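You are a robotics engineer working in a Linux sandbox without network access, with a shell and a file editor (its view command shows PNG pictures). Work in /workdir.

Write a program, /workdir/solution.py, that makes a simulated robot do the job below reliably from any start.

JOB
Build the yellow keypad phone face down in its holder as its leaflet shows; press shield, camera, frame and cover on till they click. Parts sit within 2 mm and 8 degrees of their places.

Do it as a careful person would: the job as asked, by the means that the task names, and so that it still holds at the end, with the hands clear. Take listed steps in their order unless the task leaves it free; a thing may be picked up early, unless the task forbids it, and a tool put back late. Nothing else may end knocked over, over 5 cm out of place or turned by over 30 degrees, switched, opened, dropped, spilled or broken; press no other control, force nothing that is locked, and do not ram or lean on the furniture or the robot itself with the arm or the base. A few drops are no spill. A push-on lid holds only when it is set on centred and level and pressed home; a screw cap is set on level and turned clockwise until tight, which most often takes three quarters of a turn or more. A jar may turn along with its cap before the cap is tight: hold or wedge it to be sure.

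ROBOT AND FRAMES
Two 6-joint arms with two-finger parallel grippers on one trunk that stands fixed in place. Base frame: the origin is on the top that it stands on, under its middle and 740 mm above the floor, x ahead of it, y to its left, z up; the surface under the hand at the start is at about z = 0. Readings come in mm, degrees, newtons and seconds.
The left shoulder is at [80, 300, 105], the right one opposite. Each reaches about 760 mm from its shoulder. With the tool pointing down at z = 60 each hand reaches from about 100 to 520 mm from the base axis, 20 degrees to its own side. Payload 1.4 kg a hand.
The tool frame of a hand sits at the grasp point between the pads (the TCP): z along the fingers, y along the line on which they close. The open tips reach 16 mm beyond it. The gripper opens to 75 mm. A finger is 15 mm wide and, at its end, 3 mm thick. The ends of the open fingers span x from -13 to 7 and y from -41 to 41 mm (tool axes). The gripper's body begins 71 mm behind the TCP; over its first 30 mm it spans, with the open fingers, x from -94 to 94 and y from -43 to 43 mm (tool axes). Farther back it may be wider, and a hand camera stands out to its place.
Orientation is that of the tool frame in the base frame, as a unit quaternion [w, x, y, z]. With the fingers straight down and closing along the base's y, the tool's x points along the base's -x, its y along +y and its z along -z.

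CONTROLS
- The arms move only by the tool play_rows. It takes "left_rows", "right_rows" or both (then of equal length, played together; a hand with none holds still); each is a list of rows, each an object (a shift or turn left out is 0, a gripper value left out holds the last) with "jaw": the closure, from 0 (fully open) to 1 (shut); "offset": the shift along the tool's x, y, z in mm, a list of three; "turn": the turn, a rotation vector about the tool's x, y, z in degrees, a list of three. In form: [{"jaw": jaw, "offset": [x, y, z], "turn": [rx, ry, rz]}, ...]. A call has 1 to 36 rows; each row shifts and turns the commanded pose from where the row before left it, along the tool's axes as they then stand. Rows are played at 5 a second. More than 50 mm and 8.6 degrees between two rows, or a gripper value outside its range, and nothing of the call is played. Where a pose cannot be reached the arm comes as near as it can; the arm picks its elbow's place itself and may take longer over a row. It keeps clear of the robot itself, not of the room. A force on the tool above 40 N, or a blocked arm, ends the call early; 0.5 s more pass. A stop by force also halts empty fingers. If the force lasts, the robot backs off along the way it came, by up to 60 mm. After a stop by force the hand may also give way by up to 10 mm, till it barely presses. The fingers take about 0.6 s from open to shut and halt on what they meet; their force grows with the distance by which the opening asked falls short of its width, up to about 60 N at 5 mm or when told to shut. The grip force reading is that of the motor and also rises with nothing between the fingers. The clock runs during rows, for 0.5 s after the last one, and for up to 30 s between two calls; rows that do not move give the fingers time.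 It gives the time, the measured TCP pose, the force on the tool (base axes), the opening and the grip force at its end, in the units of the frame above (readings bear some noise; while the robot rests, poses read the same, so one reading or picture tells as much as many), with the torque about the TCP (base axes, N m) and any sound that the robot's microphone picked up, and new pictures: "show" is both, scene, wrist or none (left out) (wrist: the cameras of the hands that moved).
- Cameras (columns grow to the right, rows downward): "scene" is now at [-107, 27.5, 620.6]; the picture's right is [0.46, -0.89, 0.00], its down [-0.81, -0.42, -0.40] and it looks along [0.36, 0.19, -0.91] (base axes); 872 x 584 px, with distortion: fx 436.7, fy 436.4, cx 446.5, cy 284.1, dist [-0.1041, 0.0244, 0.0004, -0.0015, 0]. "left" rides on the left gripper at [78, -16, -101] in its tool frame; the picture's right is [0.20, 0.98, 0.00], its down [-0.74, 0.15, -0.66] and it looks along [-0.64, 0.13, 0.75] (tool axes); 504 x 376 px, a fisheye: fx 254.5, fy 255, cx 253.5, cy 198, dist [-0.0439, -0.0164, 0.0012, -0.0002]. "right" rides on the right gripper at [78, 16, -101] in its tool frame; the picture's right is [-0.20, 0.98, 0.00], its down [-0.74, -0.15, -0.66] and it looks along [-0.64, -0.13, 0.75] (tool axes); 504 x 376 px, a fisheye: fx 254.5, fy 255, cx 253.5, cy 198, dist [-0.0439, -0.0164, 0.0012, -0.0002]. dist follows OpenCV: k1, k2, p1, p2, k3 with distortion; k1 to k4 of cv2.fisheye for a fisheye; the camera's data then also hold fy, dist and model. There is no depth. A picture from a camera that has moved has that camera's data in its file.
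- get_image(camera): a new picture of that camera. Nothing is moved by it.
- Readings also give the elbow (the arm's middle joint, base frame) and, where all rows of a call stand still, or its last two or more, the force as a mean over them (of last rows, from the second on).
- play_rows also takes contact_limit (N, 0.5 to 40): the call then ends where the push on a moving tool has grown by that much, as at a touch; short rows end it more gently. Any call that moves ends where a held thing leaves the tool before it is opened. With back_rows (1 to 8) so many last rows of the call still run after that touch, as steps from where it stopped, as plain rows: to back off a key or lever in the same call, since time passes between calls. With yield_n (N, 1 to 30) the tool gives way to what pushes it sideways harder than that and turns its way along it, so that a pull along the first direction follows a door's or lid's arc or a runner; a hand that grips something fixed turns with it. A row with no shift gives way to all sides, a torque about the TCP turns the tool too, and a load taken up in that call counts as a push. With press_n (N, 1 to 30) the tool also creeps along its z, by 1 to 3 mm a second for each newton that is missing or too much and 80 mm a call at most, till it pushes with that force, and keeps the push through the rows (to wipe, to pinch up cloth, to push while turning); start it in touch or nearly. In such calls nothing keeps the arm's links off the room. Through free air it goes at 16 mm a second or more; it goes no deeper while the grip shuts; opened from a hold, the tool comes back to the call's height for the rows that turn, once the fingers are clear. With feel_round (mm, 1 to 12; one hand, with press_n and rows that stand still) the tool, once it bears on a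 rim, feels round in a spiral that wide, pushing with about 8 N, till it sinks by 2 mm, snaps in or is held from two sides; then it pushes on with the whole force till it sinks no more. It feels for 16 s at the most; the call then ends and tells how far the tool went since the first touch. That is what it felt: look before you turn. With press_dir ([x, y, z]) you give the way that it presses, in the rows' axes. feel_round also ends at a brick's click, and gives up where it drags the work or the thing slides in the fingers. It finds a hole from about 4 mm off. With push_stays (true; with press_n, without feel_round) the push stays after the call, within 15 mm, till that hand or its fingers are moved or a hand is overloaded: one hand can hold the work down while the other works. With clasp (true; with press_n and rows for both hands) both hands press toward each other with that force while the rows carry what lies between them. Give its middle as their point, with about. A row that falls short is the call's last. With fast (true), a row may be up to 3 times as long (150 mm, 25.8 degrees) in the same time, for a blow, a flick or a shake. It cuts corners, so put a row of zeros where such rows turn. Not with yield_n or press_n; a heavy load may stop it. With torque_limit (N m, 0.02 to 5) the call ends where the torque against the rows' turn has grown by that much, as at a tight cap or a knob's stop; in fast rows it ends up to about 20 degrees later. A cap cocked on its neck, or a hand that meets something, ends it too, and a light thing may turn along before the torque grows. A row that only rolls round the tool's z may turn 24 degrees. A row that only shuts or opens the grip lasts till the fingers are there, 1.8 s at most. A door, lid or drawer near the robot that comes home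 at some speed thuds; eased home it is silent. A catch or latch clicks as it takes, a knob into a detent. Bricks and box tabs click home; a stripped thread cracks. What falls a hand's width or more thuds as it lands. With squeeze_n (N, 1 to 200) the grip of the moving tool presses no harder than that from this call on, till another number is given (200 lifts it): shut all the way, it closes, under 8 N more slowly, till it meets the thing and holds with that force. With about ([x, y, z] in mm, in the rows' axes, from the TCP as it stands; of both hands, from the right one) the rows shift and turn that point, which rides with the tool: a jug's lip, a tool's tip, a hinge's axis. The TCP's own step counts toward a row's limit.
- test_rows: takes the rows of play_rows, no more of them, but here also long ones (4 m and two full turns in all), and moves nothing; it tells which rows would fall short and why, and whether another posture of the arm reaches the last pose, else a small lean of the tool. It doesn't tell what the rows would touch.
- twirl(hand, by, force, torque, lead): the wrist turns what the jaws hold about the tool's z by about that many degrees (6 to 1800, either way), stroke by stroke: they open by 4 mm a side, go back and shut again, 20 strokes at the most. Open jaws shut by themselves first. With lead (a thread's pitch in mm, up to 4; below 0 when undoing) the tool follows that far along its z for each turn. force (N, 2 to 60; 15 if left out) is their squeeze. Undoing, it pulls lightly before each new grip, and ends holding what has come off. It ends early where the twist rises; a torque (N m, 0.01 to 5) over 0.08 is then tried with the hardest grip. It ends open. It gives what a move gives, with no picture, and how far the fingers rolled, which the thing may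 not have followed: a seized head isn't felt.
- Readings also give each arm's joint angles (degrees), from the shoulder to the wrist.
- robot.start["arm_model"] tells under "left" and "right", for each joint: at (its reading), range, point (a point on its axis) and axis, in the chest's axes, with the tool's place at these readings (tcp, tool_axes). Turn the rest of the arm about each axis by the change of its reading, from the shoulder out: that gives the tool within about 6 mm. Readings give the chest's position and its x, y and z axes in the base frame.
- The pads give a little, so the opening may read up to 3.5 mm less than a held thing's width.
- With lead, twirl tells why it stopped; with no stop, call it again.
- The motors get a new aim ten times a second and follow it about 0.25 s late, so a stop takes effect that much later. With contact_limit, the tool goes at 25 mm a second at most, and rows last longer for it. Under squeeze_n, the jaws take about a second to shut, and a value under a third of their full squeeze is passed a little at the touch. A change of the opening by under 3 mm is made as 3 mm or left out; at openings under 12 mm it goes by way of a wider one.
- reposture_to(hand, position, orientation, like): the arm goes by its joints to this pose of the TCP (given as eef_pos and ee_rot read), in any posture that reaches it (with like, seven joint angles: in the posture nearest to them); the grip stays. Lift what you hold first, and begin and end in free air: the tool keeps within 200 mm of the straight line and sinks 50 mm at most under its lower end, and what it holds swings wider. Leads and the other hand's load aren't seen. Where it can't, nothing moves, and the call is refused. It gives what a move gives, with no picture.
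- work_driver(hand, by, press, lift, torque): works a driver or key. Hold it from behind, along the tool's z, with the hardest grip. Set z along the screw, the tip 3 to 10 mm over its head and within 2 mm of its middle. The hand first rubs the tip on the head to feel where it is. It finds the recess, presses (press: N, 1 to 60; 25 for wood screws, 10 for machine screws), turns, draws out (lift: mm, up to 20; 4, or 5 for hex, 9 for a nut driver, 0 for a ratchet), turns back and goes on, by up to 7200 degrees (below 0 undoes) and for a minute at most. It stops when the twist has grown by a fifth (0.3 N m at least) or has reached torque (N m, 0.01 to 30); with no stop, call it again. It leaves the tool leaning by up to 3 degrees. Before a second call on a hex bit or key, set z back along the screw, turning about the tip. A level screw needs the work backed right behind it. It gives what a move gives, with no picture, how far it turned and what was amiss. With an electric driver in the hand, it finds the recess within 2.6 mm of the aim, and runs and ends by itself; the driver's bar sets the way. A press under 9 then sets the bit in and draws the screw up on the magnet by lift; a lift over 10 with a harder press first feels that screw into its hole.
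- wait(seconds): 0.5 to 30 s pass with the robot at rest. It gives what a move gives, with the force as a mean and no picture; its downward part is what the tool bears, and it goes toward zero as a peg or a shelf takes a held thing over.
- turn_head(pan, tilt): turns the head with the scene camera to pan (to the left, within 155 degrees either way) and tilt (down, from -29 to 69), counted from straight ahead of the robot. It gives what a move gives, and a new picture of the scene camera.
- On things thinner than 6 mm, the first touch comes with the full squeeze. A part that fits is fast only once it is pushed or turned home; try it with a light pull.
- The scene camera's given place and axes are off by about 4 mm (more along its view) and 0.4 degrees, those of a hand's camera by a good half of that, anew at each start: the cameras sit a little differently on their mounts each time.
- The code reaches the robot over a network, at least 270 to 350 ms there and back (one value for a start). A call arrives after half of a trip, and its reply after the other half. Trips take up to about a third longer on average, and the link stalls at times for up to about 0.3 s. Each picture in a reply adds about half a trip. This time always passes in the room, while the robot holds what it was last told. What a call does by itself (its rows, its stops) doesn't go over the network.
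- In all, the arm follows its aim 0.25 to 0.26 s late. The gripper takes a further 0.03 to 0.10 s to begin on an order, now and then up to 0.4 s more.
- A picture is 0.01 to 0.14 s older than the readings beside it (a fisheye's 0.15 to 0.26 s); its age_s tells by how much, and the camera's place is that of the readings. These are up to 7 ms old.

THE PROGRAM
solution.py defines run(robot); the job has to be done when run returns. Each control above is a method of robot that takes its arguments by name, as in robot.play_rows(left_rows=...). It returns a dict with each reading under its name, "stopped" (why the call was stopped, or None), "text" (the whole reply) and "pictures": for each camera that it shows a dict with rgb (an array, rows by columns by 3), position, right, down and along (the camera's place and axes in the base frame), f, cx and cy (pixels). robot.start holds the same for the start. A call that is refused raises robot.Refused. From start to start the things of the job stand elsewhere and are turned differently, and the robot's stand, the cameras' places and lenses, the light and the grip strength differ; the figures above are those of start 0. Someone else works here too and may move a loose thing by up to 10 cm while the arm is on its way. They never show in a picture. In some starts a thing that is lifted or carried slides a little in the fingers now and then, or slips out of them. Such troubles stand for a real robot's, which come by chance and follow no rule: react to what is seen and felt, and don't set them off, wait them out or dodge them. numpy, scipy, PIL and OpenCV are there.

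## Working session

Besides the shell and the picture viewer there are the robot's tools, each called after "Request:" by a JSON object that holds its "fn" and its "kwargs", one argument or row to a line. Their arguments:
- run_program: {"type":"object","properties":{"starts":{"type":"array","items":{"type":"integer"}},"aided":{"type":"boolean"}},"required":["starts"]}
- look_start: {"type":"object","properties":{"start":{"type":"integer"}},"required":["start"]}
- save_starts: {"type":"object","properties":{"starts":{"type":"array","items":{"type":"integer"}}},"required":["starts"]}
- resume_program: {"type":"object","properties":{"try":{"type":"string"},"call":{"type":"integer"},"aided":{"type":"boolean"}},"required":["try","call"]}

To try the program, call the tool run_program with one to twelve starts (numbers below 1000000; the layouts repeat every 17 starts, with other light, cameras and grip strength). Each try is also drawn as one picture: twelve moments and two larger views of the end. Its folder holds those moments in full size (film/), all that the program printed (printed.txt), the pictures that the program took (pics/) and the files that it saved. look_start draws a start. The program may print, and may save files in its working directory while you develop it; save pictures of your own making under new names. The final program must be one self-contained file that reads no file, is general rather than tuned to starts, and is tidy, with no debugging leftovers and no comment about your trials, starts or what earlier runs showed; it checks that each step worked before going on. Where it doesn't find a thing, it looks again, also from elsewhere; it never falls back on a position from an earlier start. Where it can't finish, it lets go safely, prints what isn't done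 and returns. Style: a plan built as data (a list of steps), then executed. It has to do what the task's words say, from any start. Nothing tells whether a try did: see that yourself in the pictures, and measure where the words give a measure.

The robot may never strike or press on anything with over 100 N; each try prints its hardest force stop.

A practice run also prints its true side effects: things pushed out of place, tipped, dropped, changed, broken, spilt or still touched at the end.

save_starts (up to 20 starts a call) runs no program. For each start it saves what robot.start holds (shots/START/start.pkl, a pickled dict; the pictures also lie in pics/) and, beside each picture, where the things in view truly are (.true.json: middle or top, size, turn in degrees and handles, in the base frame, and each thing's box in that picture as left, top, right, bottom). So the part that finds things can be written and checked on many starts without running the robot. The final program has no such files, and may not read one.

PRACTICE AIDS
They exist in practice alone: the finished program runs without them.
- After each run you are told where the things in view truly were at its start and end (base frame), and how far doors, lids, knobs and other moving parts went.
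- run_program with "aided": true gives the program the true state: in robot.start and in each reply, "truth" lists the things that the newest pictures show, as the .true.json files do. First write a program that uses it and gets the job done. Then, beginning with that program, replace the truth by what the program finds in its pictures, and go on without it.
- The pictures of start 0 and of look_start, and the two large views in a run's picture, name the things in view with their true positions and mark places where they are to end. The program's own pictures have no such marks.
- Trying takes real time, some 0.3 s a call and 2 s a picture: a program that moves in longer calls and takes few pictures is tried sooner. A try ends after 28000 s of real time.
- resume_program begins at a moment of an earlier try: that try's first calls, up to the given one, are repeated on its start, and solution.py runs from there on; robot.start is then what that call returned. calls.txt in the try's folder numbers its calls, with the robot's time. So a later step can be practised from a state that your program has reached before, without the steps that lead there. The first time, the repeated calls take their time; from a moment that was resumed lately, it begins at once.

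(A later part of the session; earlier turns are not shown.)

```bash
cd /workdir/dev; cat src/a_geom.py src/b_shape.py src/d_chain.py src/f_map.py; cat ed.py
```

```text
# ---------------------------------------------------------------- geometry


def turn(axis, degrees):
    """Rotation matrix about a named axis or a unit vector."""
    vector = np.eye(3)["xyz".index(axis)] if isinstance(axis, str) else np.asarray(axis, float)
    return cv2.Rodrigues(vector * np.radians(degrees))[0]


def rotvec(rotation):
    """Rotation vector in degrees."""
    return Rotation.from_matrix(rotation).as_rotvec(degrees=True)


def pose(position=(0, 0, 0), rotation=None):
    matrix = np.eye(4)
    matrix[:3, 3] = position
    if rotation is not None:
        matrix[:3, :3] = rotation
    return matrix


def flat(x, y, z, yaw=0.0):
    """A level pose."""
    return pose((x, y, z), turn("z", yaw))


def raised(place, rise):
    return pose((0, 0, rise)) @ place


def inv(matrix):
    return pose(-matrix[:3, :3].T @ matrix[:3, 3], matrix[:3, :3].T)


def carry(matrix, points):
    return np.asarray(points, float) @ matrix[:3, :3].T + matrix[:3, 3]


def nudge(step):
    """The pose of a small step: shift in mm, then rotation vector in degrees."""
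    return pose(step[:3], turn(step[3:], 1.0))


def step_of(matrix):
    return np.r_[matrix[:3, 3], rotvec(matrix[:3, :3])]


def yaw_of(matrix):
    return np.degrees(np.arctan2(matrix[1, 0] - matrix[0, 1], matrix[0, 0] + matrix[1, 1]))


def tilt_of(matrix):
    return np.degrees(np.arccos(np.clip(abs(matrix[2, 2]), 0, 1)))


def wrap(degrees, period=360.0):
    return (degrees + period / 2) % period - period / 2


def upright(axes):
    """The rotation nearest to three rounded axes."""
    left, _, right = np.linalg.svd(np.array(axes, float).T)
    return left @ right


def skew(v):
    return np.array([[0, -v[2], v[1]], [v[2], 0, -v[0]], [-v[1], v[0], 0]])


def adjoint(matrix):
    """Turns a small step of a pose's frame into the same step of its parent frame."""
    rotation = matrix[:3, :3]
    lever = skew(matrix[:3, 3]) @ rotation * np.pi / 180
    return np.block([[rotation, lever], [np.zeros((3, 3)), rotation]])
# ---------------------------------------------------------------- shapes


def box(x, y, width, length, low, high, colour, radius=0.0):
    """An upright prism over a rectangle, with rounded corners if a radius is given."""
    outline = []
    for quarter, (sx, sy) in enumerate([(1, 1), (-1, 1), (-1, -1), (1, -1)]):
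        for angle in np.radians(90 * quarter + np.linspace(0, 90, 5 if radius else 1)):
            outline.append((x + sx * (width / 2 - radius) + radius * np.cos(angle),
                            y + sy * (length / 2 - radius) + radius * np.sin(angle)))
    return [(np.array(outline), low, high, colour)]


def disc(x, y, diameter, low, high, colour):
    angles = np.linspace(0, 2 * np.pi, 14, endpoint=False)
    return [(np.c_[x + diameter / 2 * np.cos(angles), y + diameter / 2 * np.sin(angles)], low, high, colour)]


def panel(x, y, width, low, high, colour):
    """An upright patch of colour that faces -y."""
    return [(np.array([(x - width / 2, y), (x + width / 2, y)]), low, high, colour)]


def ring(outer, inner):
    """The wall between two outlines that have the same number of corners."""
    (out, low, high, colour), (hole, *_) = outer[0], inner[0]
    return [(np.r_[out, out[:1], hole[:1], hole[::-1]], low, high, colour)]


def guides(x, y, width, length, leg_x, leg_y, thick, low, high, colour):
    """Four corner brackets round a seat."""
    prisms = []
    for sx in (-1, 1):
        for sy in (-1, 1):
            prisms += box(x + sx * (width - leg_x) / 2, y + sy * (length + thick) / 2, leg_x, thick, low, high, colour)
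            prisms += box(x + sx * (width + thick) / 2, y + sy * (length - leg_y) / 2, thick, leg_y, low, high, colour)
    return prisms


def moved(prisms, x, y, z, yaw=0.0):
    spin = turn("z", yaw)[:2, :2]
    return [(outline @ spin.T + (x, y), low + z, high + z, colour) for outline, low, high, colour in prisms]


class Shape:
    """Prisms broken into coloured faces, in the order in which a view from above paints them."""

    def __init__(self, prisms, level=None):
        self.level = np.median([high for _, _, high, _ in prisms]) if level is None else level
        floors = sorted({high for outline, _, high, _ in prisms if np.ptp(outline, axis=0).min() > 20})
        faces = []
        for order, (outline, low, high, colour) in enumerate(prisms):
            top, side = colour[:3], np.multiply(colour[:3], colour[3] if len(colour) > 3 else 0.8)
            solid, edges = len(outline) > 2, list(zip(outline.tolist(), np.roll(outline, -1, axis=0).tolist()))
            if solid:
                faces.append(((high, 1, order), np.c_[outline, np.full(len(outline), high)], top, (0, 0, 1)))
            cuts = [low] + [z for z in floors if low < z < high] + [high] if high > low else []
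            for z0, z1 in zip(cuts, cuts[1:]):
                for (ax, ay), (bx, by) in edges if solid else edges[:1]:
                    corners = [(ax, ay, z0), (bx, by, z0), (bx, by, z1), (ax, ay, z1)]
                    faces.append(((z1 if solid else np.inf, 0, order), corners, side, (by - ay, ax - bx, 0)))
        faces.sort(key=lambda face: face[0])
        self.points = np.concatenate([face[1] for face in faces])
        self.ends = np.cumsum([0] + [len(face[1]) for face in faces])
        self.normals = np.array([face[3] for face in faces], float)
        self.low, self.high = self.points.min(0), self.points.max(0)
        squares = self.normals ** 2 / ((self.normals ** 2).sum(1, keepdims=True) + 1e-9)
        heights = np.add.reduceat(self.points[:, 2], self.ends[:-1]) / np.diff(self.ends)
        self.inks = (np.c_[[face[2] for face in faces], np.full(len(faces), 255)].tolist(),
                     np.c_[255 * squares[:, :2], 6 * heights].tolist())
# ---------------------------------------------------------------- kinematics

# The hand's frame lies between the finger ends: z up the fingers, y along their closing, x away from the camera.
HAND = pose((0, 0, 17.8), np.diag([-1.0, 1.0, -1.0]))


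def hand_pose(tips, yaw, pitch=0.0):
    """The hand with its finger ends at a point, turned by yaw and pointing away from the camera by pitch."""
    return pose(tips, turn("z", yaw) @ turn("y", -pitch))


class Chain:
    """Forward and inverse kinematics of one arm."""

    def __init__(self, start, side):
        model = start["arm_model"][side]
        chest = pose(start["chest position"], upright(start["chest axes"]))
        self.joints = [index for index, axis in enumerate(model["axis"]) if any(axis)]
        self.rest = np.array(model["at"])[self.joints]
        self.limits = np.array(model["range"])[self.joints]
        self.points = carry(chest, np.array(model["point"])[self.joints])
        axes = np.array(model["axis"])[self.joints] @ chest[:3, :3].T
        self.axes = axes / np.linalg.norm(axes, axis=1, keepdims=True)
        self.home = chest @ pose(model["tcp"], upright(model["tool_axes"])) @ HAND

    def forward(self, angles):
        """The hand's pose, and each joint's axis and a point on it."""
        link, axes, points = np.eye(4), [], []
        for axis, point, angle in zip(self.axes, self.points, angles - self.rest):
            axes.append(link[:3, :3] @ axis)
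            points.append(carry(link, point))
            spin = turn(axis, angle)
            link = link @ pose(point - spin @ point, spin)
        return link @ self.home, np.array(axes), np.array(points)

    def hand(self, angles):
        return self.forward(angles)[0]

    def jacobian(self, angles, frame=np.eye(4)):
        """The small step, in its own axes, that a frame fixed to the hand takes for a degree of each joint."""
        hand, axes, points = self.forward(angles)
        place = hand @ frame
        shifts = np.cross(axes, place[:3, 3] - points) * np.pi / 180
        return np.vstack([(shifts @ place[:3, :3]).T, (axes @ place[:3, :3]).T])

    def solve(self, goal, angles=None):
        """Joint angles for a pose of the hand whatever their limits, or None."""
        if angles is None:
            bearing = np.degrees(np.arctan2(*(goal[:2, 3] - self.points[0, :2])[::-1]))
            swing = (bearing - yaw_of(self.home)) * self.axes[0, 2]
            roll = wrap(yaw_of(goal) - bearing) * self.axes[-1, 2]
            angles = self.rest + (swing, 0, 20, -20, 0, roll)
        weights = np.array([1, 1, 1, 3, 3, 3])
        for _ in range(25):
            error = step_of(inv(self.hand(angles)) @ goal) * weights
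            if np.abs(error).max() < 0.02:
                return angles
            slope = self.jacobian(angles) * weights[:, None]
            change = np.linalg.solve(slope.T @ slope + 0.02 * np.eye(6), slope.T @ error)
            angles = angles + change * min(1, 25 / np.abs(change).max())
        return None

    def room(self, angles):
        """Degrees left to the nearest end of a joint."""
        return -99.0 if angles is None else np.minimum(angles - self.limits[:, 0], self.limits[:, 1] - angles).min()
# ---------------------------------------------------------------- the map


def doubt_of(*sigmas):
    return np.diag(np.array(sigmas, float) ** 2)


class Map:
    """Where everything is: a tree of frames and the errors of the arms' readings, under one Kalman filter.

    A frame's error is a small step in its own axes. The frame None is the robot's base.
    """

    def __init__(self):
        self.state, self.cov = np.zeros(0), np.zeros((0, 0))
        self.slots, self.parents, self.places, self.arms = {}, {}, {}, {}

    def reserve(self, name, doubt):
        """Gives a name its slot in the state, with errors that depend on nothing else."""
        if name not in self.slots:
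            self.slots[name] = slice(len(self.state), len(self.state) + len(doubt))
            self.state, self.cov = np.pad(self.state, (0, len(doubt))), np.pad(self.cov, (0, len(doubt)))
        slot = self.slots[name]
        self.cov[slot], self.cov[:, slot] = 0, 0
        self.cov[slot, slot] = doubt
        return slot

    def put(self, name, parent, place, doubt):
        self.reserve(name, doubt)
        self.parents[name], self.places[name] = parent, place

    def forget(self, name):
        del self.parents[name], self.places[name]

    def snapshot(self):
        return copy.deepcopy((self.state, self.cov, self.places))

    def restore(self, snapshot):
        self.state, self.cov, self.places = copy.deepcopy(snapshot)

    def children(self, name):
        return [child for child, parent in self.parents.items() if parent == name]

    def locate(self, name):
        """A frame's pose, and how its error depends on the state."""
        slope = np.zeros((6, len(self.state)))
        if name is None:
            return np.eye(4), slope
        if name in self.arms:
            place, slope[:, self.slots[name]] = self.arms[name].true_pose()
            return place, slope
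        outer, slope = self.locate(self.parents[name])
        slope = adjoint(inv(self.places[name])) @ slope
        slope[:, self.slots[name]] += np.eye(6)
        return outer @ self.places[name], slope

    def between(self, outer, name):
        (origin, outer_slope), (place, slope) = self.locate(outer), self.locate(name)
        place = inv(origin) @ place
        return place, slope - adjoint(inv(place)) @ outer_slope

    def pose(self, name, outer=None):
        return self.between(outer, name)[0]

    def hand_to(self, name, parent):
        """From now on the frame rides with another parent."""
        place, slope = self.between(parent, name)
        change = np.eye(len(self.state))
        change[self.slots[name]] = slope
        self.cov = change @ self.cov @ change.T
        self.parents[name], self.places[name] = parent, place

    def loosen(self, name, doubt):
        self.cov[self.slots[name], self.slots[name]] += doubt

    def fade(self, indices, share, doubt):
        """Some errors are partly drawn anew."""
        self.state[indices] *= share
        self.cov[indices] *= share
        self.cov[:, indices] *= share
        self.cov[indices, indices] += (1 - share * share) * doubt

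    def learn(self, slope, doubt, step, information):
        """Takes in a finding: something with this slope and doubt was corrected by `step` on that information."""
        gain = self.cov @ slope.T @ np.linalg.inv(doubt)
        self.cov = self.cov - gain @ (doubt - np.linalg.inv(np.linalg.inv(doubt) + information)) @ gain.T
        self.cov = (self.cov + self.cov.T) / 2
        self.state += gain @ step
        for name in self.places:
            self.places[name] = self.places[name] @ nudge(self.state[self.slots[name]])
            self.state[self.slots[name]] = 0

    def measure(self, outer, name, place, sigmas):
        """Takes in that a frame has this pose in another, within so much on each axis."""
        guess, slope = self.between(outer, name)
        doubt = slope @ self.cov @ slope.T + 1e-6 * np.eye(6)
        information = np.linalg.inv(doubt_of(*sigmas))
        step = np.linalg.solve(np.linalg.inv(doubt) + information, information @ step_of(inv(guess) @ place))
        self.learn(slope, doubt, step, information)
def sub(f,*pairs):
    f='/workdir/dev/src/'+f if not f.startswith('x_') else '/workdir/dev/'+f; s=open(f).read()
    for a,b in zip(pairs[::2],pairs[1::2]):
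        assert s.count(a)==1,(f,s.count(a),a[:80]); s=s.replace(a,b)
    open(f,'w').write(s)
def between(f,a,b,new):
    f='/workdir/dev/src/'+f; s=open(f).read(); i=s.index(a); j=s.index(b,i) if b else len(s); open(f,'w').write(s[:i]+new+s[j:])
```

```bash
cd /workdir/dev; sed -n 1,59p src/h_sight.py; sed -n 84,102p src/c_vision.py; echo ...; sed -n 240,255p src/c_vision.py; echo ...; sed -n 294,304p src/c_vision.py; echo; sed -n 1,32p src/e_things.py; sed -n 62,67p src/e_things.py; sed -n 123,130p src/e_things.py
```

```text
# ---------------------------------------------------------------- looking

VIEW_DOUBT = doubt_of(0.12, 0.12, 0.2, 0.12, 0.12, 0.06)     # what no single picture can get better than
RANGE_DOUBT = 0.004                                          # and the same for its distance, as a share


def assemble(world, name, without=None):
    """The prisms of a thing with all that lies on it."""
    prisms = list(LOOKS[name])
    for child in world.children(name):
        if child != without:
            place = world.places[child]
            prisms += moved(assemble(world, child, without), *place[:3, 3], yaw_of(place))
    return prisms


def stack_of(world, name):
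    """All that a thing lies in or on, from the bottom up, and the thing itself."""
    return (stack_of(world, world.parents[name]) if world.parents[name] in LOOKS else []) + [name]


def root_of(world, name):
    return stack_of(world, name)[0]


def cover_of(world, picture, name):
    """The pixels that a thing may cover."""
    shape = Shape(assemble(world, name))
    corners = [(x, y, z) for x in (shape.low[0] - 1, shape.high[0] + 1) for y in (shape.low[1] - 1, shape.high[1] + 1)
               for z in (0, shape.high[2])]
    return picture.outline(carry(world.pose(name, picture.camera), corners))


def observe(world, picture, name, hidden, without=None, least=0.36, slack=None, over=None):
    """Aligns a thing's model with a picture and, if they match, tells the map. Returns the fit.

    With `slack`, a thing that is not where the map expects it is taken to have moved by about so much.
    `over` names what is behind a held thing.
    """
    shape = Shape(assemble(world, name, without))
    guess, slope = world.between(picture.camera, name)
    eye = inv(guess)[:3, 3]
    doubt = slope @ world.cov @ slope.T + VIEW_DOUBT + np.pad(np.outer(eye, eye), (0, 3)) * RANGE_DOUBT ** 2
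    span = np.clip(220, 1.7 * eye[2], 4 * abs(eye[2]))
    low, high = np.maximum(shape.low, eye - span), np.minimum(shape.high, eye + span)
    if eye[2] < 20 or (high - low)[:2].min() < 3:
        return Fit(guess, np.zeros((6, 6)))
    pixel = np.linalg.norm(eye - np.clip(eye * (1, 1, 0), low + (high - low) / 4, high - (high - low) / 4)) / picture.focal[0]
    cell = max(0.7 * pixel, np.sqrt(np.prod((high - low)[:2]) / 60000))
    if without:
        hidden = hidden | cover_of(world, picture, without)
    root = over or root_of(world, name)
    backdrop = None if root == name else (Shape(assemble(world, root, name)), world.pose(root, picture.camera))
    start, reach = guess, 3 * np.sqrt(doubt[0, 0] + doubt[1, 1] + doubt[2, 2] / 2)
    if reach > 9 * cell:
        turns = 2 * np.sqrt(doubt[5, 5]) * np.linspace(-1, 1, 5) if doubt[5, 5] > 2 else [0]
        for _, start in search(picture, shape, guess, reach, turns, max(2 * cell, reach / 30), hidden):
            pass
    if reach > 4 * cell:
    def paint(self, shape, eye, place=None):
        """The shape as seen from the eye."""
        place = np.eye(4) if place is None else place
        points = carry(place, shape.points)
        spots = eye[:2] + (points[:, :2] - eye[:2]) * ((eye[2] - self.level) / np.maximum(eye[2] - points[:, 2:], 5))
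        spots = np.round((((spots - self.origin) / self.cell + 0.5) * FINE - 0.5) * 16).astype(np.int32)
        facing = np.einsum("ij,ij->i", shape.normals, carry(inv(place), eye) - shape.points[shape.ends[:-1]]) > 0
        facing &= (np.maximum.reduceat(spots, shape.ends[:-1]) > 0).all(1)
        facing &= (np.minimum.reduceat(spots, shape.ends[:-1]) < self.size * FINE * 16).all(1)
        layers = []
        for inks in shape.inks:
            canvas = np.zeros((self.size[1] * FINE, self.size[0] * FINE, len(inks[0])), np.uint8)
            for face in np.flatnonzero(facing):
                cv2.fillPoly(canvas, [spots[shape.ends[face]:shape.ends[face + 1]]], inks[face], shift=4)
            layers.append(cv2.resize(canvas, tuple(self.size), interpolation=cv2.INTER_AREA).astype(np.float32))
        cover = layers[0][..., 3] / 255
        return Painting(layers[0][..., :3], cover, layers[1][..., :2] / 255, layers[1][..., 2] / 6 - float(inv(place)[2, 3]) * cover)


...
        eye = inv(thing)[:3, 3]
        if index % 3 == 0:
            front = sheet.paint(shape, eye)
        back = backdrop and sheet.paint(backdrop[0], eye, inv(thing) @ backdrop[1])
        image, valid = sheet.sample(picture, thing, hidden)
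        if back:
            ceiling = shape.high[2] + 2 + np.abs((inv(backdrop[1]) @ thing)[2, :2]) @ shape.high[:2]
            valid *= ~grow(back.heights > ceiling, 1)
        model, bare = dress(front, back, image, valid, cell, soft)
        seen, drawn, use = contrast(image, valid), contrast(model, valid), grow(front.cover > 0.01, 3) * ~grow(valid < 0.5, 1)
        weight = use * (0.03 + np.clip(agreement(seen, drawn), 0, 1) ** 2)
        gy, gx = np.gradient(drawn, axis=(0, 1))
        error = drawn - seen
        sums = np.stack([(a * b).sum(-1) * weight for a, b in
                         ((gx, gx), (gx, gy), (gy, gy), (gx, error), (gy, error))], -1).astype(np.float32)
        sums = sums.reshape(sheet.size[1] // 4, 4, sheet.size[0] // 4, 4, 5).sum((1, 3)).reshape(-1, 5)
...
        patch = Sheet(-extent, extent, shape.level, cell)
        front = patch.paint(shape, eye, posture)
        inside, outline = (front.cover > 0.99).astype(np.float32), outline_grain(front.cover)[0]
        drawn = contrast(spread(front.colours, inside, soft), inside)
        power = (drawn * drawn).sum(-1) + 1e-6
        level = np.maximum(cv2.matchTemplate(energy, power / power.sum(), cv2.TM_CCORR), 0.35)
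        scores = 0.55 * cv2.matchTemplate(seen, drawn / max(power.sum(), 30), cv2.TM_CCORR) / np.sqrt(level)
        scores += 0.45 * cv2.matchTemplate(edges, outline / (np.linalg.norm(outline, axis=-1).sum() + 1e-6), cv2.TM_CCORR)
        rows, columns = np.indices(scores.shape)
        if tone is None:
            meant = cv2.blur(spread(front.colours, inside, soft), core)[patch.size[1] // 2, patch.size[0] // 2]

# ---------------------------------------------------------------- the things of the job
# Each thing's frame has its origin under its middle, x across the phone and y toward the phone's top.
# A colour is red, green and blue of the top and, if given, how bright the sides are beside it.


def shell_look():
    base, yellow, floor, ridge = (172, 135, 35, 0.85), (202, 160, 42, 0.73), 1.8, 3.8
    inner = box(0, 0, 53.5, 131.3, 0, floor, base, 6.4)
    look = ring(inner, box(0, -31.8, 41.2, 43.1, 0, floor, base, 0.01))
    look += ring(box(0, 0, 55.9, 134, 0.5, 4.4, yellow, 7.5), inner) + box(0, -64.6, 16.3, 1.3, floor, 5.1, yellow)
    look += box(0, 21.8, 35.7, 44.5, floor, floor, (24, 23, 19)) + box(0, 55.9, 9.3, 1.8, floor, floor, (113, 77, 9))
    for side in (-1, 1):
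        for y in (57.3, -60.3):
            look += disc(18.1 * side, y, 4.4, floor, 5.8, yellow)
            if side * y > 0:
                look += disc(18.1 * side, y, 2.8, 6, 8.6, (157, 137, 82))
        for y in (36.2, -42.0):
            look += box(25.5 * side, y, 0.9, 9.9, floor, 5.9, yellow)
    for y, width, length, leg in ((55.8, 16, 8, 2.5), (21.1, 42, 52, 6.0), (-31.8, 45, 47, 6.1)):
        look += guides(0, y, width + 1.3, length + 1.1, leg, leg, 0.7, floor, ridge, yellow)
    return look


def board_look():
    gold, black, top, leg = (215, 190, 85), (17, 28, 19), 1.5, 2.5
    look = box(0, 0, 48.0, 125, 0.6, top, (55, 108, 66, 0.8)) + box(7.0, 33.2, 11.8, 9.6, top, 2.5, (44, 50, 40))
    for x, y, width, length in ((-16.0, 53.0, 8, 8), (0, 53.1, 9, 9), (-16.1, 33.1, 7, 15), (1.9, -52.0, 22, 15), (7.0, 33.1, 26, 18)):
        look += guides(x, y, width + 0.8, length + 0.9, leg, leg, 1.1, top, 2.9, black) + box(x, y, 4.2, 4.3, top, top, gold)
    look += guides(0, -9.9, 26.4, 15.9, 4.3, 3.9, 1.4, top, 2.8, (169, 198, 156))
    for x in (-7.1, 0):
        for row in (-1, 0, 1):
            look += box(x, -9.9 + 3.0 * row, 2.2, 1.6, top, top, gold)

def keypad_look():
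    rubber, dark, top = (211, 208, 198, 0.5), (30, 30, 26), 5.8
    look = box(0, 0, 45.1, 46.9, 2.2, top, rubber) + disc(0, 15.8, 11.7, top, top, dark) + disc(0, 15.7, 6.3, top, top, rubber)
    for column, row in itertools.product((-1, 0, 1), range(4)):
        look += disc(12.6 * column, 5.7 - 7.5 * row, 3.9, top, top, dark)

def holder_look():
    steel, bright = (184, 186, 186, 0.26), (193, 193, 193, 0.46)
    outline = 0, 0, 68.1, 146.3
    look = box(*outline, 0, 22, (47, 61, 76, 1)) + box(*outline, 22, 22, steel) + box(0, 71.3, 17.2, 4.7, 22, 22, (130, 48, 42))
    look += guides(0, 0, 59.3, 136.7, 21.2, 20.9, 2.6, 22, 26.2, bright)
    for side in (-1, 1):
        look += box(0, 85.2 * side, 23.2, 21.2, 0, 3.6, steel) + disc(0, 86.1 * side, 8.3, 2, 5.8, bright)
```

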